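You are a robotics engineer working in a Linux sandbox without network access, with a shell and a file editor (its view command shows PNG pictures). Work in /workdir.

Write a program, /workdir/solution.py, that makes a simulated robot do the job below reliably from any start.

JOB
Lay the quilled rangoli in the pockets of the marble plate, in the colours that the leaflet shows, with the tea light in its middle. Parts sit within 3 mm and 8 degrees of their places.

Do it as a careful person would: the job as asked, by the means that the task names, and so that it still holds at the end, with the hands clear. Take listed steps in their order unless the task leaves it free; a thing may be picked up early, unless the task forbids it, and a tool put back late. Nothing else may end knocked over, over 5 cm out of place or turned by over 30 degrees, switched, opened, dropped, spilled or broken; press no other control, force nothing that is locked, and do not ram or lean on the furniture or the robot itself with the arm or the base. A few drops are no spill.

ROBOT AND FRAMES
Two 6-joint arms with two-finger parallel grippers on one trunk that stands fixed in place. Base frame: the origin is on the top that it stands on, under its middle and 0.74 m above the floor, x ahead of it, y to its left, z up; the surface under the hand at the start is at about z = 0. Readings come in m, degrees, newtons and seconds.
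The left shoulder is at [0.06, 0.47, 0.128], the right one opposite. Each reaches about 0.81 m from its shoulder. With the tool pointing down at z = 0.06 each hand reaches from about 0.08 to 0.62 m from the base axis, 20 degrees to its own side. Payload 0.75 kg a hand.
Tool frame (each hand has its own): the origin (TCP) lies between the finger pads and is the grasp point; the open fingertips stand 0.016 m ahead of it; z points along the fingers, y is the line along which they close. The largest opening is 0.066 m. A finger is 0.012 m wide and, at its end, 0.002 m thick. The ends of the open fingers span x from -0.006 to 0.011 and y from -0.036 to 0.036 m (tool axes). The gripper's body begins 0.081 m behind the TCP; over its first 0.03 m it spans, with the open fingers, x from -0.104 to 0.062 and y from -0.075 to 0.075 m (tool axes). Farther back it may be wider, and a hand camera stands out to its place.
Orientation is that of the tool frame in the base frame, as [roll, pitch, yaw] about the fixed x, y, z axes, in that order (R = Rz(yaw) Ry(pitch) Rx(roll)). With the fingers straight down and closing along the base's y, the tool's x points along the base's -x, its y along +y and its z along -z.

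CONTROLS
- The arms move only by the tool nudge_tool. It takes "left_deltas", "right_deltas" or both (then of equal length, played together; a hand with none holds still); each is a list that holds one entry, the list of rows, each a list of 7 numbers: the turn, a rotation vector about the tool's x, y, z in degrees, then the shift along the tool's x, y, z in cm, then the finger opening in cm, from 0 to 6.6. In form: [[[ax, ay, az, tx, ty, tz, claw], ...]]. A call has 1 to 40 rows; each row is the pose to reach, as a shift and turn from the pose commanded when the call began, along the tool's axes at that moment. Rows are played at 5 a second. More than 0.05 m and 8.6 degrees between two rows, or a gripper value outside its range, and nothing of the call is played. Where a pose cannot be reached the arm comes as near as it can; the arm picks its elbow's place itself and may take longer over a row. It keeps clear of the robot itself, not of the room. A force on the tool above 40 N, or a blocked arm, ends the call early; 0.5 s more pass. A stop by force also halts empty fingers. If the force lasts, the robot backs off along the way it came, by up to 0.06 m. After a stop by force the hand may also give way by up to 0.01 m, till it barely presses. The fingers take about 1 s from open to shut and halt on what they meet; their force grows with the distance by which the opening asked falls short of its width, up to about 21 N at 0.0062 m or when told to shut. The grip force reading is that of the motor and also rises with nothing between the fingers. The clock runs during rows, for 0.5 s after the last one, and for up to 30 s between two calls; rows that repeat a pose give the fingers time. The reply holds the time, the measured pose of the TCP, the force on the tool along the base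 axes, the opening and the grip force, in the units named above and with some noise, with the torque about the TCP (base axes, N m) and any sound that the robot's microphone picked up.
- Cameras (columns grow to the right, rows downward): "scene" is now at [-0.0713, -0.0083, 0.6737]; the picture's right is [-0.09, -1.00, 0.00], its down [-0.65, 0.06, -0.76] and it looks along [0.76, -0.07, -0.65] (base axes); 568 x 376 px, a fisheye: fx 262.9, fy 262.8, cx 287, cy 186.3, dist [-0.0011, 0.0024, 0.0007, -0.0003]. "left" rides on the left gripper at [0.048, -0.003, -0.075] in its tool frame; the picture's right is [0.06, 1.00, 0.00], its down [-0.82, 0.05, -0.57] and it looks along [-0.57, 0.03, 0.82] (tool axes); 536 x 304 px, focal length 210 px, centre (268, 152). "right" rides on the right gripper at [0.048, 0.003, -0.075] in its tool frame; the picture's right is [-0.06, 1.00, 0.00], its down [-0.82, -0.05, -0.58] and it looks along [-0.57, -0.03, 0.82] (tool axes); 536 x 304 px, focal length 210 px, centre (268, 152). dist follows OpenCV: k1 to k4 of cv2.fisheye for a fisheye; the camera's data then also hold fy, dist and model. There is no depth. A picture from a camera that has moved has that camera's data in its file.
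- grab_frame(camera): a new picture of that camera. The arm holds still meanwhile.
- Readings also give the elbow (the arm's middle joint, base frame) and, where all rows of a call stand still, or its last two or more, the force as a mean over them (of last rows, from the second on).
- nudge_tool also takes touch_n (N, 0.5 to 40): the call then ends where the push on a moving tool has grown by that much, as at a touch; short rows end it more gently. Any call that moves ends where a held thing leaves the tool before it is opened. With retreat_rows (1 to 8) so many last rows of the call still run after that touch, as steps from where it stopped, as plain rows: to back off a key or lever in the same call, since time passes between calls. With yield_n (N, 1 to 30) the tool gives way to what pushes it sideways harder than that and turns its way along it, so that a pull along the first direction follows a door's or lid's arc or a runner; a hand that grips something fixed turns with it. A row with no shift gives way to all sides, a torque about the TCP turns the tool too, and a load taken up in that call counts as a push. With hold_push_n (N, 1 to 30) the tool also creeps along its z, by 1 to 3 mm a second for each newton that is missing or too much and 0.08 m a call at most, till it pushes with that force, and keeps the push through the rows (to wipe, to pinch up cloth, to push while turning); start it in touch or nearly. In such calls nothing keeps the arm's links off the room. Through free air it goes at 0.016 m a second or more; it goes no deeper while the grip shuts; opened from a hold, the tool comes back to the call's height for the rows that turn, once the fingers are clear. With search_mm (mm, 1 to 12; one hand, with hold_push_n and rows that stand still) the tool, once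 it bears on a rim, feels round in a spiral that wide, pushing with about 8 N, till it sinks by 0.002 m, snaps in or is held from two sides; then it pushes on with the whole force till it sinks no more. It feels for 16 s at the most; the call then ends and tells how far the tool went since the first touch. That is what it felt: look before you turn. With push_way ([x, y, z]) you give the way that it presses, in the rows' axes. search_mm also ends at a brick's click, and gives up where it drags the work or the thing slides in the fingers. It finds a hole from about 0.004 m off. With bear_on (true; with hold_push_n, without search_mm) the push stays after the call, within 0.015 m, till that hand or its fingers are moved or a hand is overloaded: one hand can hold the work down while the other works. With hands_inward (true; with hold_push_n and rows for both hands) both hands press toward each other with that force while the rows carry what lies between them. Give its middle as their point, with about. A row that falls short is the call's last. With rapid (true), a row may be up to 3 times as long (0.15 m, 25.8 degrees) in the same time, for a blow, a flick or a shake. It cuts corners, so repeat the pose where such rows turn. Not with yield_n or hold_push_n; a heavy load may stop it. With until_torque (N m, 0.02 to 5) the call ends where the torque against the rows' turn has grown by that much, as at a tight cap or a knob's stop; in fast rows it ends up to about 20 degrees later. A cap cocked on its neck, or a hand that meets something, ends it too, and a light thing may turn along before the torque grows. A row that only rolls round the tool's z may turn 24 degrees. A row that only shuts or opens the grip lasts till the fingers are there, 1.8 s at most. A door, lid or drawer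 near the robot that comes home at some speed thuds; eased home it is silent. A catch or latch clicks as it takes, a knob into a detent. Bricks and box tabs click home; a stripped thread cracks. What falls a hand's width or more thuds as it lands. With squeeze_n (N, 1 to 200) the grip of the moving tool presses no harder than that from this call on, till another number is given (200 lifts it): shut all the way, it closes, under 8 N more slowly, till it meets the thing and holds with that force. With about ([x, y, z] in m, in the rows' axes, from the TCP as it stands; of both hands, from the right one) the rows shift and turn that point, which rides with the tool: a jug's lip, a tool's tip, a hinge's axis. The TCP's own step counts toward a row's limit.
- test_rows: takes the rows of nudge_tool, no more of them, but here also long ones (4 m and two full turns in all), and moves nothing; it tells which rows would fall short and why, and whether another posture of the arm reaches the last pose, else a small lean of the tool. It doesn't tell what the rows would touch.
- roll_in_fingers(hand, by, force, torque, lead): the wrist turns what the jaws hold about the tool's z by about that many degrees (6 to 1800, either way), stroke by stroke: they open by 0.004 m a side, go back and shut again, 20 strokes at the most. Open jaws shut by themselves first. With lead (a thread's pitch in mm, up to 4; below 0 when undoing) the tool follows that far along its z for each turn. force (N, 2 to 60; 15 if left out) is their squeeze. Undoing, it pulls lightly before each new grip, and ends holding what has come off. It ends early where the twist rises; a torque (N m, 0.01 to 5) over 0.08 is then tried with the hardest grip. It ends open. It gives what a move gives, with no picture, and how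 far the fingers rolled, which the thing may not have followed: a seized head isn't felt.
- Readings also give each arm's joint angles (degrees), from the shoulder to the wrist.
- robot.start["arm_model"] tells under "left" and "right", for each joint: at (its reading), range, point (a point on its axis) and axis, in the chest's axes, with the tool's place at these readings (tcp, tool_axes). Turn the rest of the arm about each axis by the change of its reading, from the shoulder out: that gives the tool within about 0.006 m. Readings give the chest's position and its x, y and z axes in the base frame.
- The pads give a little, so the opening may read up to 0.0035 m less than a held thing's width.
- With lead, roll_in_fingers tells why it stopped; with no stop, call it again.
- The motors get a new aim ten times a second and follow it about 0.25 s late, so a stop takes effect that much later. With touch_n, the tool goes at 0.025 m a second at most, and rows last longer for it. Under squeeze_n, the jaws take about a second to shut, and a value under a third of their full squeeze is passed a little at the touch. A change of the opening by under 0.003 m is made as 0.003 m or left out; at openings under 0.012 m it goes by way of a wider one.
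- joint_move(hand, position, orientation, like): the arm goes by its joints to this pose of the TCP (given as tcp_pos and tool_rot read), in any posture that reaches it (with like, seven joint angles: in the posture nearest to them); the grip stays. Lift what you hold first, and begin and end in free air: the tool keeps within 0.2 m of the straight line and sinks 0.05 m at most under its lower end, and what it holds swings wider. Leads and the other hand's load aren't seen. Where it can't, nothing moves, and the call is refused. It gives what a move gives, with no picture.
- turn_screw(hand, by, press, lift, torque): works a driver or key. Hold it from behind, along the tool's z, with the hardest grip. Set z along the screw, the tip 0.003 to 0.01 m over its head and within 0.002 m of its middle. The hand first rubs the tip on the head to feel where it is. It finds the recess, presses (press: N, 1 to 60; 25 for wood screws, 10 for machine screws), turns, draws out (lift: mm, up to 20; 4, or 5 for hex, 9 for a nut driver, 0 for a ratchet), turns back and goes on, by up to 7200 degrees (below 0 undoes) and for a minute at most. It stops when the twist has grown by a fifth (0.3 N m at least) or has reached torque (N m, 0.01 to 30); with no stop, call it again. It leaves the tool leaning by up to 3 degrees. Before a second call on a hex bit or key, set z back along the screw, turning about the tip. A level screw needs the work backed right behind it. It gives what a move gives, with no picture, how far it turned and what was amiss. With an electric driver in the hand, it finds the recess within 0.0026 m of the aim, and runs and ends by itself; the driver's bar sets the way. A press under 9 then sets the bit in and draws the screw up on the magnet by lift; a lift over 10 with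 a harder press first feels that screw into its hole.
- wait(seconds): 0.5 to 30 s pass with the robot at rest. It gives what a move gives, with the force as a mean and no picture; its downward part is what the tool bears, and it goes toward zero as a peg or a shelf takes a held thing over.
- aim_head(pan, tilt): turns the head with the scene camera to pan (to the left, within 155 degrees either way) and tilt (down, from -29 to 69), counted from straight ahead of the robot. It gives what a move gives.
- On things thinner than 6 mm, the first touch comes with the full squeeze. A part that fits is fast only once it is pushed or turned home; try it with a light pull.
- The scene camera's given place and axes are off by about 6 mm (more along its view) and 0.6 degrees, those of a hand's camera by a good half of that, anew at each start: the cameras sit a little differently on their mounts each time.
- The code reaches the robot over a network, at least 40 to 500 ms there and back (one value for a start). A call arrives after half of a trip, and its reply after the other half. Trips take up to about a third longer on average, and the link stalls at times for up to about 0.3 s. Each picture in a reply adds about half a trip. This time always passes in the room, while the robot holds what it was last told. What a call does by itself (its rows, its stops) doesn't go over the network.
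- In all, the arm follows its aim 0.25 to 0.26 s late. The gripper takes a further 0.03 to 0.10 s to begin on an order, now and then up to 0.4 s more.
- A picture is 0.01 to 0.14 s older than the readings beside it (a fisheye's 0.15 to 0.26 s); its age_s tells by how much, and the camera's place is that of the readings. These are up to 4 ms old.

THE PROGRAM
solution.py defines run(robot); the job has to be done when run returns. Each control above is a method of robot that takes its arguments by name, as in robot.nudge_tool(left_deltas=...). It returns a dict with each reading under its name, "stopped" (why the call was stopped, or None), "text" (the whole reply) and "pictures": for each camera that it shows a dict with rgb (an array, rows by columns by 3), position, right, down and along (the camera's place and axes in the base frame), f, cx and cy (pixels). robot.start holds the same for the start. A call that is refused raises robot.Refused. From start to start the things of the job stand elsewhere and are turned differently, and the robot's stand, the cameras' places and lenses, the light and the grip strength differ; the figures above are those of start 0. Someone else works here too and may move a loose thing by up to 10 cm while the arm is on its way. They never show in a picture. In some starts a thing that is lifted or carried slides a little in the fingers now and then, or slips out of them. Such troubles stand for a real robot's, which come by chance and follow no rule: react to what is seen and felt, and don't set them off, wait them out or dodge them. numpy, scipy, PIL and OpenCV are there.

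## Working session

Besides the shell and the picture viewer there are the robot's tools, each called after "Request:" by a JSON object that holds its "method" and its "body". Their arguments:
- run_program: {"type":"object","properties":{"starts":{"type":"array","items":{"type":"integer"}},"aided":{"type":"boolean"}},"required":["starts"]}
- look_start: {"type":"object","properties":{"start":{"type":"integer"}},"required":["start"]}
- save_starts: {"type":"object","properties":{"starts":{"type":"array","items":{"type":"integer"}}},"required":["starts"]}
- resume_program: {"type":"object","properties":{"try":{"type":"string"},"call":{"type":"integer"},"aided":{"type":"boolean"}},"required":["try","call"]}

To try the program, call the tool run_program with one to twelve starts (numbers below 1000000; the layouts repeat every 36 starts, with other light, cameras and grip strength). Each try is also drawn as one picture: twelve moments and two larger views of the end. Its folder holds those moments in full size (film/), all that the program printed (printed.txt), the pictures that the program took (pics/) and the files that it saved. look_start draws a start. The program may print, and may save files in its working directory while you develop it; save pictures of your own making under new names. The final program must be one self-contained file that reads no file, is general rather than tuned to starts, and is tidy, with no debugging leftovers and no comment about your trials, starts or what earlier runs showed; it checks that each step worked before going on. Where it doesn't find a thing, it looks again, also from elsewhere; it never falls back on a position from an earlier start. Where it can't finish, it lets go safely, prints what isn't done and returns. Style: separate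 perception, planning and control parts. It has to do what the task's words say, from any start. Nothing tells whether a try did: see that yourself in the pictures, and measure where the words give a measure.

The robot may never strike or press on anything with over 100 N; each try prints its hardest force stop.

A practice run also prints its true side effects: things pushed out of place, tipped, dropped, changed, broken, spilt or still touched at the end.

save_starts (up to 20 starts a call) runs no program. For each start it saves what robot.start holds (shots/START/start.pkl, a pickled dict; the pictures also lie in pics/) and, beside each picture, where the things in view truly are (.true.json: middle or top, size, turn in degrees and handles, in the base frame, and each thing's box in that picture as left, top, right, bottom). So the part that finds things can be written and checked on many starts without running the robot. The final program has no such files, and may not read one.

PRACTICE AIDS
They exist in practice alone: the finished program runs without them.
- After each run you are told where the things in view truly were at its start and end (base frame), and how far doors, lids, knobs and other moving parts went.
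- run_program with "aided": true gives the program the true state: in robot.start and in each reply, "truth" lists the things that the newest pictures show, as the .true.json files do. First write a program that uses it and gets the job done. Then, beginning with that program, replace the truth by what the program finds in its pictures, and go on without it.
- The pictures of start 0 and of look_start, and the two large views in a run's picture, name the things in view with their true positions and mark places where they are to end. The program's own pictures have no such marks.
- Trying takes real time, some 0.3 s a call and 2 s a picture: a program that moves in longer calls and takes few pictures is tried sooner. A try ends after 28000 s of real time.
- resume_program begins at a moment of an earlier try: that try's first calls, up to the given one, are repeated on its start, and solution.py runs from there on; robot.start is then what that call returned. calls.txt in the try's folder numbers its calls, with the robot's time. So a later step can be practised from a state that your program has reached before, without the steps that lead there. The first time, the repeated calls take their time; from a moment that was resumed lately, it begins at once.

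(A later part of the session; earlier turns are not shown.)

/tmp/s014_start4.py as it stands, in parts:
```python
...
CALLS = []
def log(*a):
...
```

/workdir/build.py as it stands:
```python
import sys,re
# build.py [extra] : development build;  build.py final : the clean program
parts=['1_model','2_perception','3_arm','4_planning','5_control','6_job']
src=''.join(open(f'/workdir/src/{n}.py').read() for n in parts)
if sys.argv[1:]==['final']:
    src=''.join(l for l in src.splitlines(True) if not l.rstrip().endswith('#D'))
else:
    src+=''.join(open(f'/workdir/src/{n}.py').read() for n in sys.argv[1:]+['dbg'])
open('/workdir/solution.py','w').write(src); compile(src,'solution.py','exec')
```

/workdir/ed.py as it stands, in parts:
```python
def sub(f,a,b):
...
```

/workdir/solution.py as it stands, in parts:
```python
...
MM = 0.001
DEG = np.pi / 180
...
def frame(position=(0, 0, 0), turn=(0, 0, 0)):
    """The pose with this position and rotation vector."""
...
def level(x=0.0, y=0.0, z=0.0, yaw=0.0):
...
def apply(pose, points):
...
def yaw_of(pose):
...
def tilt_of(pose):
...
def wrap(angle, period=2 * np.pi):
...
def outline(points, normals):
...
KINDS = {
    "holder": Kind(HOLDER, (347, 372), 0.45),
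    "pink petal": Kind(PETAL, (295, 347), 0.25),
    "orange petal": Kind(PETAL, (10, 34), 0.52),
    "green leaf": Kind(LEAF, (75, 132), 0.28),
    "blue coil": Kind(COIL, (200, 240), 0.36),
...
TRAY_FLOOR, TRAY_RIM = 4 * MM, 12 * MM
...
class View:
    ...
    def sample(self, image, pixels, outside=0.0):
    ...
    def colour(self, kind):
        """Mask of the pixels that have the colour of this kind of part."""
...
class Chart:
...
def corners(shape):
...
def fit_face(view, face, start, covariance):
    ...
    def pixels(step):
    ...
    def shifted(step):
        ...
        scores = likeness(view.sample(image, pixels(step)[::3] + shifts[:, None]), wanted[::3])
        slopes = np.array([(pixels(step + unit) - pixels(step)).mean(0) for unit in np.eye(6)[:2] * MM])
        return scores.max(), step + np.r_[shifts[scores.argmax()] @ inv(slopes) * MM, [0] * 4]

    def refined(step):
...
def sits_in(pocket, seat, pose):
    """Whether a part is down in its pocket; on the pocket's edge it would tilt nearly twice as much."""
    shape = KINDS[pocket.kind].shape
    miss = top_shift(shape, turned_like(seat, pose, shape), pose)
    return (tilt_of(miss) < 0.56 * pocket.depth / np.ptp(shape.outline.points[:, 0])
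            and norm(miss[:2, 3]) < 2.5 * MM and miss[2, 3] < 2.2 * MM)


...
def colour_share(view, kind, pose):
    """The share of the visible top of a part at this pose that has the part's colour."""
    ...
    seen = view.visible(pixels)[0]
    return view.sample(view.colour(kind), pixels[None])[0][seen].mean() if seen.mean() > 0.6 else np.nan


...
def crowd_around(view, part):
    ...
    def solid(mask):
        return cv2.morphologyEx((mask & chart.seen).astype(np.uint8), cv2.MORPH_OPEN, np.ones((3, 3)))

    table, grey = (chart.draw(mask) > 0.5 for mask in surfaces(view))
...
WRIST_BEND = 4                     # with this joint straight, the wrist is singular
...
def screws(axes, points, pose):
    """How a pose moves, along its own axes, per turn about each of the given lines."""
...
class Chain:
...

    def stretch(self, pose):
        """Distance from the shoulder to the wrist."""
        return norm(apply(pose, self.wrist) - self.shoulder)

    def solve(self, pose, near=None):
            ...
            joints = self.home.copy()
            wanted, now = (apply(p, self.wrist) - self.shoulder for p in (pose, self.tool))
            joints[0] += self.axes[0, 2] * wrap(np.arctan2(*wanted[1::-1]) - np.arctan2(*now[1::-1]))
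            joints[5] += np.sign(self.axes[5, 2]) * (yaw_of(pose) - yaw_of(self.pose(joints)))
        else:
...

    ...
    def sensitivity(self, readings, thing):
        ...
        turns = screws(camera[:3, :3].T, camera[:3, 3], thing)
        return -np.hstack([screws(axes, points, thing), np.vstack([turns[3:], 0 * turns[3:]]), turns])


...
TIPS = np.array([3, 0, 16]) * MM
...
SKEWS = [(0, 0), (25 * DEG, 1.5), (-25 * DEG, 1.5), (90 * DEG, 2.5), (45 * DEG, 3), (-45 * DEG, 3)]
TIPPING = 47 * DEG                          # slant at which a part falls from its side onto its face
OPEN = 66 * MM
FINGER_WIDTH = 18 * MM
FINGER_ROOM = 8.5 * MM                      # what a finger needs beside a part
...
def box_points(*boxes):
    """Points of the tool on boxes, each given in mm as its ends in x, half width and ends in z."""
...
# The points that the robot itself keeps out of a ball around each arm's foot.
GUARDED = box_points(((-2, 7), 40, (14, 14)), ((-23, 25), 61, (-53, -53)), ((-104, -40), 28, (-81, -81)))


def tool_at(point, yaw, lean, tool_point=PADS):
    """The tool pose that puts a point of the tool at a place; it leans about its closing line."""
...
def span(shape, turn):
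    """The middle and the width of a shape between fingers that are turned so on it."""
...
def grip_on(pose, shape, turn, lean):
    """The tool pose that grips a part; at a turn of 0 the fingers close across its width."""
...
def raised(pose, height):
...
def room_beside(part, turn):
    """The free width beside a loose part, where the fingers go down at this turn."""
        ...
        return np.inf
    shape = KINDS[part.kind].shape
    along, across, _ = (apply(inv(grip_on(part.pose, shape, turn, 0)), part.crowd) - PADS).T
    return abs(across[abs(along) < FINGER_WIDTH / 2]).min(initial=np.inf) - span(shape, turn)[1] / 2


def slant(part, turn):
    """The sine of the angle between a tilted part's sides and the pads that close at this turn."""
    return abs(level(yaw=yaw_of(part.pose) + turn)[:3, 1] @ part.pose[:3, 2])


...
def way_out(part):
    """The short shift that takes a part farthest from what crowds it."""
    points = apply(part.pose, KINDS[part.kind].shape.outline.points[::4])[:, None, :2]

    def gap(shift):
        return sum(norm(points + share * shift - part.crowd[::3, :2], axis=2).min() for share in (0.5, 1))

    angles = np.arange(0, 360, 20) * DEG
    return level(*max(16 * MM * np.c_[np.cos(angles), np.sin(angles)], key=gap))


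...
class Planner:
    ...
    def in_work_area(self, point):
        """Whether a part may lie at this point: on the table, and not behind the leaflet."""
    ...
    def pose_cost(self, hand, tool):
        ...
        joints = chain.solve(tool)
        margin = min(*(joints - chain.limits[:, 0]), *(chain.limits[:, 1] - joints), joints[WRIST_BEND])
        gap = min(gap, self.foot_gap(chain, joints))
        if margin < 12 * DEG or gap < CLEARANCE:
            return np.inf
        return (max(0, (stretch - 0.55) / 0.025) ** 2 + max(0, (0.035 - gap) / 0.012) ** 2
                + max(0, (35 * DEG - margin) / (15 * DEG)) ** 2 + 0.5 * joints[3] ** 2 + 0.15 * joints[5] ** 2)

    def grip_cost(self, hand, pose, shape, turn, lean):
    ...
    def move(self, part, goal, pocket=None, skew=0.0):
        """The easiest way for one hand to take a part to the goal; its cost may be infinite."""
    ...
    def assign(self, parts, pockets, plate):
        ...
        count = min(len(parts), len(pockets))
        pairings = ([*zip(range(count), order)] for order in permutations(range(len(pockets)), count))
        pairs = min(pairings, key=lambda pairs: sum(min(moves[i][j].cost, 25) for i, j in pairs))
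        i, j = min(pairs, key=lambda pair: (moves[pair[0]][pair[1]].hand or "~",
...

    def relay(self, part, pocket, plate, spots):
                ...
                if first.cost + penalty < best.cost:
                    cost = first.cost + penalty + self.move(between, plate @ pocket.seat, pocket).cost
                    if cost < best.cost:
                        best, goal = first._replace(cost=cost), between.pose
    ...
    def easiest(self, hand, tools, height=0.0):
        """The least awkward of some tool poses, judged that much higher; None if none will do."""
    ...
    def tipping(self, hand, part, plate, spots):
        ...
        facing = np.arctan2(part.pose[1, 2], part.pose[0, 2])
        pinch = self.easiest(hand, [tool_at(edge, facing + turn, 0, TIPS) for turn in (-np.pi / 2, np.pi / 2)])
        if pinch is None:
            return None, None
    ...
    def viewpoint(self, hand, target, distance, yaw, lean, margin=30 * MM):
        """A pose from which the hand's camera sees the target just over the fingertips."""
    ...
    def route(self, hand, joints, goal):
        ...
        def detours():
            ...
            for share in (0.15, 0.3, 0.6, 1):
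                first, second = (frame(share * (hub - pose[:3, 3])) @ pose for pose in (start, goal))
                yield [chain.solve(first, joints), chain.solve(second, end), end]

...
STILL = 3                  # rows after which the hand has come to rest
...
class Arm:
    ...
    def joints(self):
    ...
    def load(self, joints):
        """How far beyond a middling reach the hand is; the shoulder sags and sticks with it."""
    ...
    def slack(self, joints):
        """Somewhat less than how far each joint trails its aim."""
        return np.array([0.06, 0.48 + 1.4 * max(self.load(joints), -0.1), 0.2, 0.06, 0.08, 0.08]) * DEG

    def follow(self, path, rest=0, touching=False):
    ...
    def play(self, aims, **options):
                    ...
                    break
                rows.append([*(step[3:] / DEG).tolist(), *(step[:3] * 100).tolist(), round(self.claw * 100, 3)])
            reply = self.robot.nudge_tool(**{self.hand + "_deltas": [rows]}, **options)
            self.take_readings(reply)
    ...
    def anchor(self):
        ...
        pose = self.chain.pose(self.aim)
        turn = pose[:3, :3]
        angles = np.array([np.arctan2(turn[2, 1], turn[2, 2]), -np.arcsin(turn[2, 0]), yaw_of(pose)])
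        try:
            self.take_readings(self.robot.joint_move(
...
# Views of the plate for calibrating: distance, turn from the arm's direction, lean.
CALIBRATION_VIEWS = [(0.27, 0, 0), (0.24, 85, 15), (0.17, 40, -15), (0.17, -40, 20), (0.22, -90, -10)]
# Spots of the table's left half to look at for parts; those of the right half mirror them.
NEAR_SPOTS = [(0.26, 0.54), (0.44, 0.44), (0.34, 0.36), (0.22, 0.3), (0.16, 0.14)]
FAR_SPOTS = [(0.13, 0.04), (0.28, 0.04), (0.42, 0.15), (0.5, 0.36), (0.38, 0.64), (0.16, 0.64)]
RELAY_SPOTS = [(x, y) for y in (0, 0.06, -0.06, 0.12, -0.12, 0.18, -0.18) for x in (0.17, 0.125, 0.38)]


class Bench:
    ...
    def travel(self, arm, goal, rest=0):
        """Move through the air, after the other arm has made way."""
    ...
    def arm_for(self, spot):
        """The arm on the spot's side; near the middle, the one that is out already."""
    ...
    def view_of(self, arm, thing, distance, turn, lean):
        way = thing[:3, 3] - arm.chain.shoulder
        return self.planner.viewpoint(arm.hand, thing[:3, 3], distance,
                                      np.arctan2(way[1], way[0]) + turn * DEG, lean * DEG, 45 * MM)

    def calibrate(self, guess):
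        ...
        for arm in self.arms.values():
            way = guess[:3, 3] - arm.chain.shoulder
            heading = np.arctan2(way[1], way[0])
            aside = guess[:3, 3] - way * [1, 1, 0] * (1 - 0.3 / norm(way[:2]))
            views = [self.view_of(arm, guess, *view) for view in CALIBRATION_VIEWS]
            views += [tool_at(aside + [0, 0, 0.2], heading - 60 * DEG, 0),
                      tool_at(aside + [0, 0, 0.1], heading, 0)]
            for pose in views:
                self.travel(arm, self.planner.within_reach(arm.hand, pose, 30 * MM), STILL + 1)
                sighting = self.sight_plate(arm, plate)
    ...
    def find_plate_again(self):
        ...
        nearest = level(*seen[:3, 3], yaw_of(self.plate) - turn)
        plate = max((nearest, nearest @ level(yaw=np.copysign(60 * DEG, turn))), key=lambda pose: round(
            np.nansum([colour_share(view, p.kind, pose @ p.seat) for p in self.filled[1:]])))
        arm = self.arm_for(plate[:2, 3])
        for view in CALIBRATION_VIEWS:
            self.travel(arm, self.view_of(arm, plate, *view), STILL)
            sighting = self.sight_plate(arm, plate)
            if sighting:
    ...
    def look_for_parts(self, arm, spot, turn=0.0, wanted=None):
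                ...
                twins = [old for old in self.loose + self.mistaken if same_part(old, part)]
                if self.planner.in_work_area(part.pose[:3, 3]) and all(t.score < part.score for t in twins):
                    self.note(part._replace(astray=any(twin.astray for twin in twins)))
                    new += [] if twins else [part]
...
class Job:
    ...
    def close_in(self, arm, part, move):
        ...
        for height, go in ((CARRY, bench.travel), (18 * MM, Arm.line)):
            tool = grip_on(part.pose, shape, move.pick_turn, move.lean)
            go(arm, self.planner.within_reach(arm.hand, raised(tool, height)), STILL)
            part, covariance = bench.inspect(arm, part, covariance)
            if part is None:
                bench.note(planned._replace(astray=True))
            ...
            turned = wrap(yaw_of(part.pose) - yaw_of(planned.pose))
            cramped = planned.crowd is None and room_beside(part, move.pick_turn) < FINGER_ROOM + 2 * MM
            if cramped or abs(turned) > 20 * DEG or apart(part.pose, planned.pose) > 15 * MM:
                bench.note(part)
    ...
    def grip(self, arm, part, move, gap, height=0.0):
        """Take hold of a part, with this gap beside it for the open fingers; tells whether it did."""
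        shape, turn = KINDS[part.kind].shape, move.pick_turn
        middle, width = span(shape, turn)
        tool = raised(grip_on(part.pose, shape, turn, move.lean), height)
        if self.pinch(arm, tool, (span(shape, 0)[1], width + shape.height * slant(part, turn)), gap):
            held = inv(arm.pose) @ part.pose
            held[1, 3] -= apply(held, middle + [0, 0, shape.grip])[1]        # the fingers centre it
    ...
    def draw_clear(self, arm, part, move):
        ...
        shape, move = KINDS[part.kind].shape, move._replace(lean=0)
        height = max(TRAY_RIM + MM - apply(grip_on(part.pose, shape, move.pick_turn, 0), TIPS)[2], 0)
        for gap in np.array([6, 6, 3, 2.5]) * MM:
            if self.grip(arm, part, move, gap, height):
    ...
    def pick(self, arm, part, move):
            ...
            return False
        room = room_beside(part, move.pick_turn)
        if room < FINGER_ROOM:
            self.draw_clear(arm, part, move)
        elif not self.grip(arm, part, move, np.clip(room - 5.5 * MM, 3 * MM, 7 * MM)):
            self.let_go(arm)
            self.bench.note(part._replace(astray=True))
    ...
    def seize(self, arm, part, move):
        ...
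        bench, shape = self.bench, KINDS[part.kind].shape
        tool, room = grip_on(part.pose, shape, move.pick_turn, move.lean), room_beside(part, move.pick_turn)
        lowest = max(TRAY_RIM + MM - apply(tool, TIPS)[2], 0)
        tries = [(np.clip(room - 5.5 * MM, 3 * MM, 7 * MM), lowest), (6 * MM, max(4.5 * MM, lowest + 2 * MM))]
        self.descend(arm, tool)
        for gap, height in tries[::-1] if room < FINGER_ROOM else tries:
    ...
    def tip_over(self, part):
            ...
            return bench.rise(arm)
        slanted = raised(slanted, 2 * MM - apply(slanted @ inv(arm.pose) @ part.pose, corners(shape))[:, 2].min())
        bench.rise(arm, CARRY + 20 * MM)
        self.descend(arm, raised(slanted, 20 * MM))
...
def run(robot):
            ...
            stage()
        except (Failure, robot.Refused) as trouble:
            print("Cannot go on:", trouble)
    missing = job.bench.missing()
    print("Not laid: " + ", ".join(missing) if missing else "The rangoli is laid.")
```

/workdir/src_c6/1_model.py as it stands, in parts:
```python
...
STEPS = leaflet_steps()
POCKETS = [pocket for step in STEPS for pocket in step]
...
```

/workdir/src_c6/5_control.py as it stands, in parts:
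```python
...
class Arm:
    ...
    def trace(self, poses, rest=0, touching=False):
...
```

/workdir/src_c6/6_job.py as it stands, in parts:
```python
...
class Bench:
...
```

```bash
cd /workdir && cat ed.py && cat src/exp5.py && cat > e66.py <<'E'
from ed import *
P,A,L,C,J='2_perception','3_arm','4_planning','5_control','6_job'
sub(P,'''        slopes = np.array([(pixels(step + unit) - pixels(step)).mean(0) for unit in np.eye(6)[:2] * MM])
        return scores.max(), step + np.r_[shifts[scores.argmax()] @ inv(slopes) * MM, [0] * 4]
''','''        slopes = [(pixels(step + unit) - pixels(step)).mean(0) for unit in np.eye(6)[:2] * MM]
        return scores.max(), step + np.r_[shifts[scores.argmax()] @ inv(slopes) * MM, [0] * 4]
''')
sub(P,'''    """Whether a part is down in its pocket; on the pocket's edge it would tilt nearly twice as much."""
''','''    """Whether a part is down in its pocket, and not caught on the pocket's edge."""
''')
sub(P,'''    return (tilt_of(miss) < 0.56 * pocket.depth / np.ptp(shape.outline.points[:, 0])
            and norm(miss[:2, 3]) < 2.5 * MM and miss[2, 3] < 2.2 * MM)
''','''    tilt_if_caught = pocket.depth / np.ptp(shape.outline.points[:, 0])
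    return (tilt_of(miss) < 0.56 * tilt_if_caught and abs(yaw_of(miss)) < 3 * DEG
            and norm(miss[:2, 3]) < 2.5 * MM and miss[2, 3] < 2.6 * MM)
''')
sub(P,'''    return view.sample(view.colour(kind), pixels[None])[0][seen].mean() if seen.mean() > 0.6 else np.nan
''','''    if seen.mean() < 0.6:
        return np.nan
    return view.sample(view.colour(kind), pixels[None])[0][seen].mean()
''')
sub(P,'''        return cv2.morphologyEx((mask & chart.seen).astype(np.uint8), cv2.MORPH_OPEN, np.ones((3, 3)))
''','''        seen = (mask & chart.seen).astype(np.uint8)
        return cv2.morphologyEx(seen, cv2.MORPH_OPEN, np.ones((3, 3)))
''')
sub(A,'''            wanted, now = (apply(p, self.wrist) - self.shoulder for p in (pose, self.tool))
            joints[0] += self.axes[0, 2] * wrap(np.arctan2(*wanted[1::-1]) - np.arctan2(*now[1::-1]))
''','''            wanted, now = (self.heading(apply(p, self.wrist)) for p in (pose, self.tool))
            joints[0] += self.axes[0, 2] * wrap(wanted - now)
''')
sub(A,'''    def stretch(self, pose):
''','''    def heading(self, point):
        """The direction from the shoulder to a point, as seen from above."""
        return np.arctan2(point[1] - self.shoulder[1], point[0] - self.shoulder[0])

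    def stretch(self, pose):
''')
sub(A,'''        return -np.hstack([screws(axes, points, thing), np.vstack([turns[3:], 0 * turns[3:]]), turns])
''','''        shifts = np.vstack([turns[3:], np.zeros((3, 3))])
        return -np.hstack([screws(axes, points, thing), shifts, turns])
''')
sub(L,'''TIPPING = 47 * DEG                          # slant at which a part falls from its side onto its face
''','''TIPPING = 51 * DEG                          # slant at which a part falls from its side to its face
''')
sub(L,'''GUARDED = box_points(((-2, 7), 40, (14, 14)), ((-23, 25), 61, (-53, -53)), ((-104, -40), 28, (-81, -81)))
''','''GUARDED = box_points(((-2, 7), 40, (14, 14)), ((-23, 25), 61, (-53, -53)),
                     ((-104, -40), 28, (-81, -81)))
''')
sub(L,'''    points = apply(part.pose, KINDS[part.kind].shape.outline.points[::4])[:, None, :2]

    def gap(shift):
        return sum(norm(points + share * shift - part.crowd[::3, :2], axis=2).min() for share in (0.5, 1))
''','''    points = apply(part.pose, KINDS[part.kind].shape.outline.points[::4])
    offsets = points[:, None, :2] - part.crowd[::3, :2]

    def gap(shift):
        return sum(norm(offsets + share * shift, axis=2).min() for share in (0.5, 1))
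''')
sub(L,'''        margin = min(*(joints - chain.limits[:, 0]), *(chain.limits[:, 1] - joints), joints[WRIST_BEND])
''','''        low, high = chain.limits.T
        margin = min(*(joints - low), *(high - joints), joints[WRIST_BEND])
''')
sub(L,'''        return (max(0, (stretch - 0.55) / 0.025) ** 2 + max(0, (0.035 - gap) / 0.012) ** 2
                + max(0, (35 * DEG - margin) / (15 * DEG)) ** 2 + 0.5 * joints[3] ** 2 + 0.15 * joints[5] ** 2)
''','''        strains = (stretch - 0.55) / 0.025, (0.035 - gap) / 0.012, (35 - margin / DEG) / 15
        rolls = 0.5 * joints[3] ** 2 + 0.15 * joints[5] ** 2
        return sum(max(0, strain) ** 2 for strain in strains) + rolls
''')
sub(L,'''        pairings = ([*zip(range(count), order)] for order in permutations(range(len(pockets)), count))
''','''        pairings = (list(enumerate(order)) for order in permutations(range(len(pockets)), count))
''')
sub(L,'''                    cost = first.cost + penalty + self.move(between, plate @ pocket.seat, pocket).cost
''','''                    second = self.move(between, plate @ pocket.seat, pocket)
                    cost = first.cost + penalty + second.cost
''')
sub(L,'''        pinch = self.easiest(hand, [tool_at(edge, facing + turn, 0, TIPS) for turn in (-np.pi / 2, np.pi / 2)])
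''','''        pinches = [tool_at(edge, facing + turn * DEG, 0, TIPS) for turn in (-90, 90)]
        pinch = self.easiest(hand, pinches)
''')
sub(L,'''                first, second = (frame(share * (hub - pose[:3, 3])) @ pose for pose in (start, goal))
''','''                first, second = (frame(share * (hub - p[:3, 3])) @ p for p in (start, goal))
''')
sub(C,'''        return np.array([0.06, 0.48 + 1.4 * max(self.load(joints), -0.1), 0.2, 0.06, 0.08, 0.08]) * DEG
''','''        shoulder = 0.48 + 1.4 * max(self.load(joints), -0.1)
        return np.array([0.06, shoulder, 0.2, 0.06, 0.08, 0.08]) * DEG
''')
sub(C,'''                rows.append([*(step[3:] / DEG).tolist(), *(step[:3] * 100).tolist(), round(self.claw * 100, 3)])
''','''                row = np.r_[step[3:] / DEG, step[:3] * 100, round(self.claw * 100, 3)]
                rows.append(row.tolist())
''')
sub(C,'''        turn = pose[:3, :3]
        angles = np.array([np.arctan2(turn[2, 1], turn[2, 2]), -np.arcsin(turn[2, 0]), yaw_of(pose)])
''','''        roll, pitch = np.arctan2(pose[2, 1], pose[2, 2]), -np.arcsin(pose[2, 0])
        angles = np.array([roll, pitch, yaw_of(pose)])
''')
sub(J,'''CALIBRATION_VIEWS = [(0.27, 0, 0), (0.24, 85, 15), (0.17, 40, -15), (0.17, -40, 20), (0.22, -90, -10)]
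''','''CALIBRATION_VIEWS = [(0.27, 0, 0), (0.24, 85, 15), (0.17, 40, -15), (0.17, -40, 20),
                     (0.22, -90, -10)]
''')
sub(J,'''RELAY_SPOTS = [(x, y) for y in (0, 0.06, -0.06, 0.12, -0.12, 0.18, -0.18) for x in (0.17, 0.125, 0.38)]
''','''# Spots where a part may be set down on its way, if they are seen to be bare.
RELAY_SPOTS = [(x, y) for y in (0, 0.06, -0.06, 0.12, -0.12, 0.18, -0.18)
               for x in (0.17, 0.125, 0.38)]
''')
sub(J,'''        way = thing[:3, 3] - arm.chain.shoulder
        return self.planner.viewpoint(arm.hand, thing[:3, 3], distance,
                                      np.arctan2(way[1], way[0]) + turn * DEG, lean * DEG, 45 * MM)
''','''        """A pose for looking at a thing; turn and lean are in degrees."""
        yaw = arm.chain.heading(thing[:3, 3]) + turn * DEG
        return self.planner.viewpoint(arm.hand, thing[:3, 3], distance, yaw, lean * DEG, 45 * MM)
''')
sub(J,'''            way = guess[:3, 3] - arm.chain.shoulder
            heading = np.arctan2(way[1], way[0])
''','''            way, heading = guess[:3, 3] - arm.chain.shoulder, arm.chain.heading(guess[:3, 3])
''')
sub(J,'''        plate = max((nearest, nearest @ level(yaw=np.copysign(60 * DEG, turn))), key=lambda pose: round(
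            np.nansum([colour_share(view, p.kind, pose @ p.seat) for p in self.filled[1:]])))
        arm = self.arm_for(plate[:2, 3])
        for view in CALIBRATION_VIEWS:
            self.travel(arm, self.view_of(arm, plate, *view), STILL)
''','''
        def matches(pose):
            shares = [colour_share(view, p.kind, pose @ p.seat) for p in self.filled[1:]]
            return round(np.nansum(shares))

        plate = max(nearest, nearest @ level(yaw=np.copysign(60 * DEG, turn)), key=matches)
        arm = self.arm_for(plate[:2, 3])
        for aspect in CALIBRATION_VIEWS:
            self.travel(arm, self.view_of(arm, plate, *aspect), STILL)
''')
sub(J,'''            views = [self.view_of(arm, guess, *view) for view in CALIBRATION_VIEWS]
            views += [tool_at(aside + [0, 0, 0.2], heading - 60 * DEG, 0),
                      tool_at(aside + [0, 0, 0.1], heading, 0)]
            for pose in views:
''','''            poses = [self.view_of(arm, guess, *aspect) for aspect in CALIBRATION_VIEWS]
            poses += [tool_at(aside + [0, 0, 0.2], heading - 60 * DEG, 0),
                      tool_at(aside + [0, 0, 0.1], heading, 0)]
            for pose in poses:
''')
sub(J,'''                if self.planner.in_work_area(part.pose[:3, 3]) and all(t.score < part.score for t in twins):
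''','''                better = all(twin.score < part.score for twin in twins)
                if better and self.planner.in_work_area(part.pose[:3, 3]):
''')
sub(J,'''            cramped = planned.crowd is None and room_beside(part, move.pick_turn) < FINGER_ROOM + 2 * MM
''','''            room = room_beside(part, move.pick_turn)
            cramped = planned.crowd is None and room < FINGER_ROOM + 2 * MM
''')
sub(J,'''        """Take hold of a part, with this gap beside it for the open fingers; tells whether it did."""
''','''        """Take hold of a part, the fingers going down this far beside it; tells whether it did."""
''')
sub(J,'''        if self.pinch(arm, tool, (span(shape, 0)[1], width + shape.height * slant(part, turn)), gap):
''','''        widths = span(shape, 0)[1], width + shape.height * slant(part, turn)
        if self.pinch(arm, tool, widths, gap):
''')
sub(J,'''        height = max(TRAY_RIM + MM - apply(grip_on(part.pose, shape, move.pick_turn, 0), TIPS)[2], 0)
''','''        height = over_rim(grip_on(part.pose, shape, move.pick_turn, 0))
''')
sub(J,'''        tool, room = grip_on(part.pose, shape, move.pick_turn, move.lean), room_beside(part, move.pick_turn)
        lowest = max(TRAY_RIM + MM - apply(tool, TIPS)[2], 0)
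        tries = [(np.clip(room - 5.5 * MM, 3 * MM, 7 * MM), lowest), (6 * MM, max(4.5 * MM, lowest + 2 * MM))]
''','''        tool = grip_on(part.pose, shape, move.pick_turn, move.lean)
        room, lowest = room_beside(part, move.pick_turn), over_rim(tool)
        tries = [(finger_gap(room), lowest), (6 * MM, max(4.5 * MM, lowest + 2 * MM))]
''')
sub(J,'''        elif not self.grip(arm, part, move, np.clip(room - 5.5 * MM, 3 * MM, 7 * MM)):
''','''        elif not self.grip(arm, part, move, finger_gap(room)):
''')
sub(L,'''def slant(part, turn):
''','''def finger_gap(room):
    """How far beside a part the open fingers go down."""
    return np.clip(room - 5.5 * MM, 3 * MM, 7 * MM)


def over_rim(tool):
    """By how much a tool pose has to be raised for its fingertips to clear a tray's rim."""
    return max(TRAY_RIM + MM - apply(tool, TIPS)[2], 0)


def lowest_point(part, pose):
    return apply(pose, corners(KINDS[part.kind].shape))[:, 2].min()


def slant(part, turn):
''')
sub(J,'''        slanted = raised(slanted, 2 * MM - apply(slanted @ inv(arm.pose) @ part.pose, corners(shape))[:, 2].min())
''','''        slanted = raised(slanted, 2 * MM - lowest_point(part, slanted @ inv(arm.pose) @ part.pose))
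''')
sub(J,'''        shape = KINDS[part.kind].shape
        tool = grip_on(goal, shape, turn, move.lean)
        tool = raised(tool, goal[2, 3] - apply(tool @ held, corners(shape))[:, 2].min())
''','''        tool = grip_on(goal, KINDS[part.kind].shape, turn, move.lean)
        tool = raised(tool, goal[2, 3] - lowest_point(part, tool @ held))
''')
sub(J,'''        except (Failure, robot.Refused) as trouble:
            print("Cannot go on:", trouble)
''','''        except Exception as trouble:            # whatever it is, the hands still have to let go
            print(f"Cannot go on: {type(trouble).__name__}: {trouble}")
            log(traceback.format_exc())  #D
''')
E
python3 e66.py && python3 build.py final && awk 'length>100{print FNR":"length": "$0}' solution.py
```

```text
def sub(f,a,b):
    f='/workdir/src/'+f+'.py'; s=open(f).read(); assert s.count(a)==1,(f,s.count(a),a); open(f,'w').write(s.replace(a,b,1))
def between(f,a,b,new):
    f='/workdir/src/'+f+'.py'; s=open(f).read(); i=s.index(a); j=s.index(b,i+1) if b else len(s); open(f,'w').write(s[:i]+new+s[j:])

_place, _study = Job.place, Bench.study
_rng = np.random.default_rng(int(1e6 * 0.37))
_dropped = set()
DROP = {0: 'way', 1: 'rim', 2: 'plate', 7: 'rim', 8: 'rim', 9: 'plate', 13: 'rim', 14: 'plate'}
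STEPS[:] = [STEPS[0], STEPS[1][:2], STEPS[3][:3], STEPS[4][:2]]


class Enough(BaseException): pass


_do = Job.do
def do(self):
    try: _do(self)
    except Enough: pass
Job.do = do
_tr = Job.transfer
def tr(self, *a):
    if len(CALLS) > 800: raise Enough
    return _tr(self, *a)
Job.transfer = tr
Bench.review = lambda self: (_ for _ in ()).throw(Enough())


def place(self, arm, pocket):
    n = POCKETS.index(pocket)
    key = (pocket.kind, sum(p.kind == pocket.kind for p in self.bench.filled))
    n = [p.kind for p in POCKETS].index(pocket.kind) + key[1]
    if n in DROP and key not in _dropped:
        _dropped.add(key)
        rng = np.random.default_rng([n, int(abs(self.bench.plate[0, 3]) * 1e4)])
        c, now = self.bench.plate[:2, 3], (arm.pose @ self.load.held)[:2, 3]
        way = (now - c) / norm(now - c)
        r = {'rim': PLATE_RADIUS + rng.uniform(-2, 9) * MM, 'plate': rng.uniform(0.03, 0.11), 'way': rng.uniform(0.13, norm(now - c))}[DROP[n]]
        goal = level(*(c + r * way - now)) @ arm.pose
        self.bench.travel(arm, self.planner.within_reach(arm.hand, goal), STILL)
        log('DROP', DROP[n], (arm.pose @ self.load.held)[:3, 3] * 1000)
        arm.set_claw(arm.opening + 6 * MM)
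        arm.set_claw(0)
        raise Interrupted('dropped on purpose')
    return _place(self, arm, pocket)


def study(self, part):
    r = _study(self, part)
    c = [c for c in CALLS if c[0] == 'grab_frame'][-1]
    for t in c[2].get('truth', []):
        if 'plate' not in t['name'] and norm(np.array(t['centre'][:2]) - part.pose[:2, 3]) < 0.025:
            mid = None if r is None else apply(r.pose, [-0.0085 * ('petal' in part.kind), 0, 0.0075]) * 1000
            log('TRUE', t['name'][14:], np.array(t['centre']) * 1000, t['tilt'], 'mid', mid)
    return r


Job.place, Bench.study = place, study
```

```bash
cd /workdir && cat > src/exp6.py <<'E'

STEPS[:] = [STEPS[0], STEPS[1], STEPS[2][:2], STEPS[6]]
_done = set()
_tr = Job.transfer


class Enough(BaseException): pass


def drag(self, pocket, shift):
    b = self.bench
    arm = b.arms['left']
    tool = tool_at((b.plate @ pocket.mouth)[:3, 3] - [0, 0, 4.5 * MM], 0, 0, TIPS)
    arm.claw = 0
    self.descend(arm, tool)
    arm.settle(raised(tool, 8 * MM), MM, MM)
    arm.line(tool, STILL, touching=True)
    arm.trace([level(*(np.array(shift) * s)) @ tool for s in np.linspace(0.1, 1, 10)], STILL, touching=True)
    arm.line(level(*(-0.15 * np.array(shift)), 0.02) @ arm.pose, STILL, touching=True)
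    b.rise(arm)
    log('DRAGGED')


def tr(self, parts, pockets):
    n = len(self.bench.filled)
    if len(CALLS) > 500: raise Enough
    if n in (0, 3, 5) and n not in _done:
        _done.add(n)
        drag(self, *{0: (POCKETS[0], (-0.05, 0.0)), 3: (POCKETS[16], (-0.06, 0.0)), 5: (POCKETS[14], (0.055, -0.02))}[n])
    return _tr(self, parts, pockets)
Job.transfer = tr

_do, _review = Job.do, Bench.review
def do(self):
    try: _do(self)
    except Enough: pass
Job.do = do
def review(self):
    _review(self); raise Enough
Bench.review = review
E
python3 build.py exp6
```

```text
(no output)
```

Request:
{"method": "run_program", "body": {"starts": [3,16], "aided": true}}

```text
start 3: the program ran to its end; ended at 735 s after 382 calls; force stops 0; side effects: none; picture: runs/023_start3/film.png
truly, at the start (base frame, m): marble rangoli plate middle [0.357, 0.051, 0.007], turned -94.0 degrees; large quilled petal middle [0.359, 0.344, 0.012], turned 38.0 degrees; large quilled leaf middle [0.256, 0.366, 0.012], turned -100.0 degrees; large quilled coil middle [0.389, 0.259, 0.012], turned 84.0 degrees; large quilled petal middle [0.274, 0.259, 0.012], turned -93.0 degrees; large quilled leaf middle [0.446, 0.335, 0.012], turned -93.0 degrees; large quilled coil middle [0.286, 0.485, 0.008], turned -58.0 degrees; large quilled petal middle [0.389, 0.492, 0.008], turned -98.0 degrees; large quilled leaf middle [0.446, 0.411, 0.012], turned 83.0 degrees; large quilled coil middle [0.216, 0.437, 0.008], turned 5.0 degrees; large quilled petal middle [0.331, -0.169, 0.012], turned 101.0 degrees; large quilled leaf middle [0.274, -0.245, 0.012], turned -80.0 degrees; large quilled coil middle [0.331, -0.321, 0.012], turned -90.0 degrees; large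 quilled petal middle [0.274, -0.169, 0.012], turned 95.0 degrees; large quilled leaf middle [0.331, -0.245, 0.012], turned -88.0 degrees; large quilled coil middle [0.274, -0.321, 0.012], turned -96.0 degrees
truly, at the end (base frame, m): marble rangoli plate middle [0.356, 0.034, 0.007], turned -89.0 degrees; large quilled petal middle [0.415, 0.035, 0.017], turned 0.0 degrees; large quilled leaf middle [0.256, 0.366, 0.012], turned -100.0 degrees; large quilled coil middle [0.389, 0.259, 0.012], turned 84.0 degrees; large quilled petal middle [0.274, 0.259, 0.012], turned -93.0 degrees; large quilled leaf middle [0.446, 0.335, 0.012], turned -93.0 degrees; large quilled coil middle [0.286, 0.485, 0.008], turned -58.0 degrees; large quilled petal middle [0.327, 0.083, 0.017], turned 121.0 degrees; large quilled leaf middle [0.446, 0.411, 0.012], turned 83.0 degrees; large quilled coil middle [0.216, 0.437, 0.008], turned 5.0 degrees; large quilled petal middle [0.298, 0.033, 0.017], turned -178.0 degrees; large quilled leaf middle [0.274, -0.245, 0.012], turned -80.0 degrees; large quilled coil middle [0.331, -0.321, 0.012], turned -90.0 degrees; large quilled petal middle [0.328, -0.017, 0.017], turned -118.0 degrees; large quilled leaf middle [0.331, -0.245, 0.012], turned -88.0 degrees; large quilled coil middle [0.274, -0.321, 0.012], turned -96.0 degrees
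Not laid: orange petal, green leaf, green leaf, green leaf, green leaf, green leaf, green leaf, blue coil, blue coil, blue coil, yellow coil, yellow coil, yellow coil
cpu 71 calls 382 views 75 MB 191

start 16: the program ran to its end; ended at 611 s after 289 calls; force stops 1, the hardest at 40 N; side effects: none; picture: runs/023_start16/film.png
truly, at the start (base frame, m): marble rangoli plate middle [0.336, 0.111, 0.007], turned -89.0 degrees; large quilled petal middle [0.222, 0.558, 0.008], turned 121.0 degrees; large quilled leaf middle [0.271, 0.427, 0.012], turned -101.0 degrees; large quilled coil middle [0.321, 0.311, 0.012], turned -34.0 degrees; large quilled petal middle [0.274, 0.309, 0.012], turned -93.0 degrees; large quilled leaf middle [0.446, 0.385, 0.012], turned -93.0 degrees; large quilled coil middle [0.327, 0.359, 0.012], turned -24.0 degrees; large quilled petal middle [0.33, 0.476, 0.012], turned 125.0 degrees; large quilled leaf middle [0.446, 0.461, 0.012], turned 83.0 degrees; large quilled coil middle [0.349, 0.404, 0.012], turned 149.0 degrees; large quilled petal middle [0.316, -0.127, 0.012], turned 113.0 degrees; large quilled leaf middle [0.276, -0.213, 0.012], turned -68.0 degrees; large quilled coil middle [0.347, -0.275, 0.012], turned -78.0 degrees; large quilled petal middle [0.26, -0.139, 0.012], turned 107.0 degrees; large quilled leaf middle [0.332, -0.201, 0.012], turned -76.0 degrees; large quilled coil middle [0.292, -0.287, 0.012], turned -84.0 degrees
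truly, at the end (base frame, m): marble rangoli plate middle [0.319, 0.106, 0.007], turned -79.0 degrees; large quilled petal middle [0.376, 0.116, 0.017], turned 11.0 degrees; large quilled leaf middle [0.271, 0.427, 0.012], turned -101.0 degrees; large quilled coil middle [0.321, 0.311, 0.012], turned -34.0 degrees; large quilled petal middle [0.338, 0.161, 0.017], turned 71.0 degrees; large quilled leaf middle [0.446, 0.385, 0.012], turned -93.0 degrees; large quilled coil middle [0.327, 0.359, 0.012], turned -24.0 degrees; large quilled petal middle [0.281, 0.151, 0.017], turned 130.0 degrees; large quilled leaf middle [0.446, 0.461, 0.012], turned 83.0 degrees; large quilled coil middle [0.349, 0.404, 0.012], turned 149.0 degrees; large quilled petal middle [0.261, 0.096, 0.017], turned -170.0 degrees; large quilled leaf middle [0.276, -0.213, 0.012], turned -68.0 degrees; large quilled coil middle [0.347, -0.275, 0.012], turned -78.0 degrees; large quilled petal middle [0.3, 0.05, 0.017], turned -110.0 degrees; large quilled leaf middle [0.332, -0.201, 0.012], turned -76.0 degrees; large quilled coil middle [0.292, -0.287, 0.012], turned -84.0 degrees
Not laid: orange petal, green leaf, green leaf, green leaf, green leaf, green leaf, green leaf, blue coil, blue coil, blue coil, yellow coil, yellow coil, yellow coil
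cpu 61 calls 289 views 64 MB 177
```

```bash
cd /workdir; for s in 3 16; do echo == $s; grep -E "DRAGGED|overview|sight|^\S+ plate|==|CHECK|STOPPED|INTERR|REVIEW|PUTBACK" runs/023_start$s/trace.txt | awk '/DRAGGED|STOPPED/{f=1} f' | cut -c1-130; done
```

```text
== 3
[71|v25] DRAGGED
[71|v25] == holder [ 439.65 -197.92    2.  ] pocket 0 right 2.36 -15.00 
[83|v28] plate 252 0.99 -0.05 [-6.08  1.54  0.35  0.09  0.16 -0.17]
[93|v29] plate 390 1.00 -0.07 [ 0.17  0.07  0.13  0.06  0.16 -0.01]
[93|v29] CHECK holder [ 0.46  0.14 -0.42 -0.21  0.11  0.  ] tilt 0.23
[94|v29] == pink petal [386.05 483.68   2.  ] pocket 2 left 0.28 0.00 
[106|v32] plate 249 1.00 -0.05 [ 0.17 -0.39  0.08 -0.09  0.09 -0.15]
[116|v33] plate 439 0.98 -0.07 [ 0.28  0.22  0.05 -0.11  0.05 -0.02]
[116|v33] CHECK pink petal [ 0.41  0.28  2.06 -1.66  6.18 -0.34] tilt 6.39
[130|v33] == pink petal [385.32 484.24  -0.26] pocket 2 left 0.28 0.00 
[141|v36] plate 243 1.00 -0.04 [-0.06 -0.06 -0.05 -0.09  0.12  0.01]
[150|v37] plate 435 0.98 -0.06 [-0.17  0.01 -0.07 -0.05  0.11 -0.02]
[150|v37] CHECK pink petal [ 0.22 -0.53  1.15 -0.12 -0.36 -0.2 ] tilt 0.38
[151|v37] == pink petal [363.79 350.25   2.  ] pocket 1 left 1.08 -8.00 
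[163|v40] plate 176 1.00 -0.04 [ 0.27 -0.42 -0.05 -0.09  0.04  0.08]
[176|v41] plate 234 1.00 -0.04 [ 0.04  0.33  0.02 -0.09  0.05 -0.08]
[176|v41] CHECK pink petal [-0.33 -0.48  0.12 -0.47 -0.29 -1.3 ] tilt 0.55
[186|v41] DRAGGED
[186|v41] == pink petal [ 271.02 -160.58    2.  ] pocket 3 right 1.30 0.00 
[198|v44] plate 62 0.28 -0.11 [-1.16  1.79 -2.94 -0.19  0.5  -0.27]
[210|v45] overview 0.87 [330.  54.  14.   0.   0.   6.]
[212|v46] sight left 306 1.00 -0.08 [-0.79  1.92  0.03  0.07  0.18 -0.48]
[212|v46] == pink petal [ 269.43 -160.08    4.12] pocket 3 right 1.03 0.00 
[218|v48] == pink petal [ 260.71 -189.84    4.03] pocket 3 right 1.81 0.00 
[233|v51] PUTBACK
[242|v51] == pink petal [ 260.51 -189.75    3.61] pocket 3 right 1.65 0.00 
[256|v54] plate 237 1.00 -0.06 [-0.56  0.02  0.2   0.15  0.11  0.12]
[266|v55] plate 368 0.98 -0.06 [ 0.08 -0.07  0.15  0.13  0.14  0.01]
[266|v55] CHECK pink petal [-0.46 -0.11  0.38 -0.15  0.24  0.55] tilt 0.28
[267|v55] == orange petal [ 326.05 -161.33    2.  ] pocket 5 right 1.58 8.00 
[278|v58] plate 118 1.00 -0.05 [ 0.02  0.1   0.64  0.3   0.15 -0.01]
[287|v59] plate 202 1.00 -0.04 [ 0.17 -0.35  0.34  0.32  0.15  0.  ]
[287|v59] CHECK orange petal [-0.53 -0.47  0.59 -0.81 -0.11  0.  ] tilt 0.82
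[297|v59] DRAGGED
[297|v59] == orange petal [ 382.9  -164.67    2.  ] pocket 4 right 9.57 -27.00 
[311|v62] plate 40 0.29 0.14 [0.97 0.66 0.12 0.15 0.21 0.28]
[323|v63] overview 0.88 [354.  33.  14.   0.   0.   0.]
[325|v64] sight left 256 1.00 -0.08 [-1.09  1.35 -0.09 -0.01  0.09  1.17]
[325|v64] == orange petal [ 382.31 -161.23    4.31] pocket 4 right 7.47 -21.00 
[341|v67] plate 131 1.00 -0.01 [-0.87 -0.21 -0.09  0.13  0.12  0.06]
[350|v68] plate 173 1.00 -0.05 [ 0.28 -0.02  0.2   0.07  0.19 -0.03]
[350|v68] CHECK orange petal [-1.95 -0.29  1.79 -0.19 -0.06  0.33] tilt 0.20
[351|v68] == tea light [ 448.3  -329.08    2.  ] pocket 19 right 1.68 -8.00 
[364|v71] plate 191 1.00 -0.05 [-0.06  0.05 -0.03  0.1   0.13  0.02]
[376|v72] plate 300 1.00 -0.05 [ 0.24 -0.07 -0.07  0.1   0.19 -0.02]
[376|v72] CHECK tea light [ 0.41 -0.01 -0.75 -0.25  1.18  0.  ] tilt 1.21
[380|v74] REVIEW [[0.7, 0.9, 0.8, 0.9, nan, 0.8, 1.0], [0.9, 0.9, nan, 1.0, 0.9, 0.9, 1.0]]
== 16
[70|v25] DRAGGED
[70|v25] == holder [ 435.31 -136.21    2.  ] pocket 0 right 5.88 -21.00 
[82|v28] plate 222 0.99 -0.07 [-2.65  0.35  0.18  0.02 -0.   -0.21]
[91|v29] plate 378 1.00 -0.09 [-0.1  -0.4  -0.01  0.02  0.04  0.08]
[91|v29] CHECK holder [ 1.25  0.96 -0.37 -0.2   0.26  0.  ] tilt 0.33
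[92|v29] == pink petal [327.73 479.48   2.  ] pocket 2 left 0.14 0.00 
[107|v32] plate 227 1.00 -0.04 [ 1.31  1.19  0.41  0.03 -0.07  0.07]
[116|v33] plate 463 0.97 -0.06 [-0.13 -0.23  0.1   0.08 -0.11  0.07]
[116|v33] CHECK pink petal [-1.02 -0.21 -2.02 -0.12 -0.09 -0.48] tilt 0.15
[117|v33] == pink petal [221.32 560.34   2.  ] pocket 1 left 4.39 0.00 
[129|v36] plate 164 1.00 -0.03 [ 0.13  0.15  0.51  0.06 -0.17 -0.05]
[138|v37] plate 223 0.98 -0.03 [-0.26 -0.19  0.14  0.04 -0.13 -0.05]
[138|v37] CHECK pink petal [ 1.16 -0.63 -1.56  0.37 -0.03 -0.33] tilt 0.37
[146|v37] DRAGGED
[146|v37] == pink petal [ 256.06 -133.96    2.  ] pocket 3 right 1.92 -8.00 
[161|v40] plate 85 0.35 0.75 [-3.01  1.79 -2.7  -0.43  0.47  0.13]
[173|v41] overview 0.86 [309. 111.  14.   0.   0.  12.]
[175|v42] sight left 281 1.00 -0.05 [ 1.66 -3.87 -0.11 -0.01 -0.14 -1.05]
[175|v42] == pink petal [ 253.98 -134.1     3.85] pocket 3 right 1.68 -8.00 
[188|v45] plate 244 1.00 -0.08 [ 0.    0.01  0.51  0.06  0.04 -0.04]
[197|v46] plate 356 0.99 -0.09 [-0.19 -0.09  0.35  0.05 -0.    0.01]
[197|v46] CHECK pink petal [ 0.    0.33 -0.07 -0.25 -0.23 -0.33] tilt 0.34
[198|v46] == orange petal [274.57 292.09   2.  ] pocket 4 left 0.79 0.00 
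[211|v49] plate 106 1.00 -0.05 [ 1.2   0.16  0.37  0.07 -0.24  0.16]
[220|v50] plate 173 0.99 -0.03 [-0.14  0.12  0.21  0.11 -0.21 -0.07]
[220|v50] CHECK orange petal [ 0.37  0.39 -0.29 -0.51  0.04 -0.27] tilt 0.51
[227|v50] STOPPED stopped in row 7 (left hand): the force on the tool passed its limit at 40 N (the readings are from after the st
[227|v50] INTERRUPTED stopped in row 7 (left hand): the force on the tool passed its limit at 40 N (the readings are from after th
[236|v53] == orange petal [ 310.22 -125.92    2.  ] pocket 5 right 4.98 15.00 
[248|v56] plate 114 1.00 -0.08 [ 4.57 -6.08  0.7  -0.    0.16 -0.79]
[258|v57] plate 214 1.00 -0.06 [ 0.06 -0.39  0.42 -0.02  0.2   0.  ]
[258|v57] CHECK orange petal [ 0.05 -0.57  0.09 -0.49 -0.12 -0.82] tilt 0.51
[259|v57] == tea light [ 400.57 -383.75    2.  ] pocket 19 right 5.05 -21.00 
[271|v60] plate 144 0.99 -0.04 [-0.26 -0.67  0.09  0.03 -0.03 -0.08]
[282|v61] plate 279 1.00 -0.07 [-0.12 -0.52 -0.12  0.02  0.1   0.12]
[282|v61] CHECK tea light [ 0.46 -1.08 -0.42  0.59  0.47 -0.  ] tilt 0.76
[287|v63] REVIEW [[1.0, 1.0, 1.0, 0.8999999761581421, 0.8999999761581421, 0.8999999761581421, 1.0], [1.0, 1.0, 1.0, 1.0, 0.8999999
```

```bash
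cd /workdir && awk '/\|v4[2-9]\]|\|v5[0-1]\]/' runs/023_start3/trace.txt | grep -v settle | cut -c1-150; grep -E "^(20[0-9]|21[0-9]|22[0-9]|23[0-9])\b" runs/023_start3/calls.txt | head -3
```

```text
[189|v42] inspect pink petal 0.88 96 1.00 1.36 [ 269.51 -160.02    4.02    0.07    0.08   95.2 ]
[189|v42] room 22.92
[191|v43] inspect pink petal 0.88 96 1.00 1.41 [ 269.43 -160.08    4.12    0.1     0.17   95.14]
[191|v43] room 22.94
[194|v43] grip 25.50 [-0.19  0.82  0.52  0.13 -0.16 -0.18]
[198|v44]   face 0.8830826 [-0.62 -0.38 -1.43 -0.31  1.18 -0.44]
[198|v44]   face 0.85489106 [ 0.71  0.01 -0.09 -0.   -0.06  0.11]
[198|v44] held [ 0.4  -0.3  -0.09 -0.   -0.06 -0.33] y 0.29 w 25.50
[198|v44] plate 62 0.28 -0.11 [-1.16  1.79 -2.94 -0.19  0.5  -0.27]
[210|v45] overview 0.87 [330.  54.  14.   0.   0.   6.]
[212|v46] sight left 306 1.00 -0.08 [-0.79  1.92  0.03  0.07  0.18 -0.48]
[212|v46] == pink petal [ 269.43 -160.08    4.12] pocket 3 right 1.03 0.00 
[215|v47] inspect pink petal 0.90 96 1.00 1.38 [ 268.69 -161.11    4.03   -0.02    0.     83.26]
[215|v47] room 22.78
[217|v48] inspect pink petal 0.86 96 1.00 1.50 [ 260.71 -189.84    4.03   -0.07    0.14   84.61]
[217|v48] room 13.83
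[218|v48] == pink petal [ 260.71 -189.84    4.03] pocket 3 right 1.81 0.00 
[220|v49] inspect pink petal 0.88 95 0.99 1.40 [ 260.66 -190.19    4.02   -0.02    0.06   83.62]
[220|v49] room 13.78
[222|v50] inspect pink petal 0.91 96 1.00 1.72 [ 260.51 -189.75    3.61   -0.04    0.18   83.6 ]
[222|v50] room 13.79
[228|v50] grip 25.50 [ 0.39  1.04 -0.49 -0.24  0.16  0.07]
[233|v51]   face 0.50496846 [-5.28 -2.8   1.21 -9.8  15.63 -1.5 ]
[233|v51] held [-5.28 -2.8   1.21 -9.8  15.63 -1.5 ] y 2.76 w 25.50
[233|v51] PUTBACK
[242|v51] == pink petal [ 260.51 -189.75    3.61] pocket 3 right 1.65 0.00 
200 408.5 s nudge_tool
201 410.6 s nudge_tool
202 412.0 s nudge_tool
```

```bash
cd /workdir && ls runs | sed -E 's/([0-9]+)_start([0-9]+)/\2/' | awk '{c[$1%36]++} END{for(i=0;i<36;i++) printf "%d:%d ", i, c[i]; print ""}'; python3 build.py
```

```text
0:7 1:4 2:3 3:4 4:1 5:2 6:1 7:3 8:2 9:1 10:0 11:3 12:1 13:0 14:3 15:0 16:4 17:0 18:0 19:0 20:0 21:1 22:0 23:1 24:0 25:0 26:0 27:0 28:0 29:0 30:1 31:0 32:1 33:5 34:0 35:0 
```

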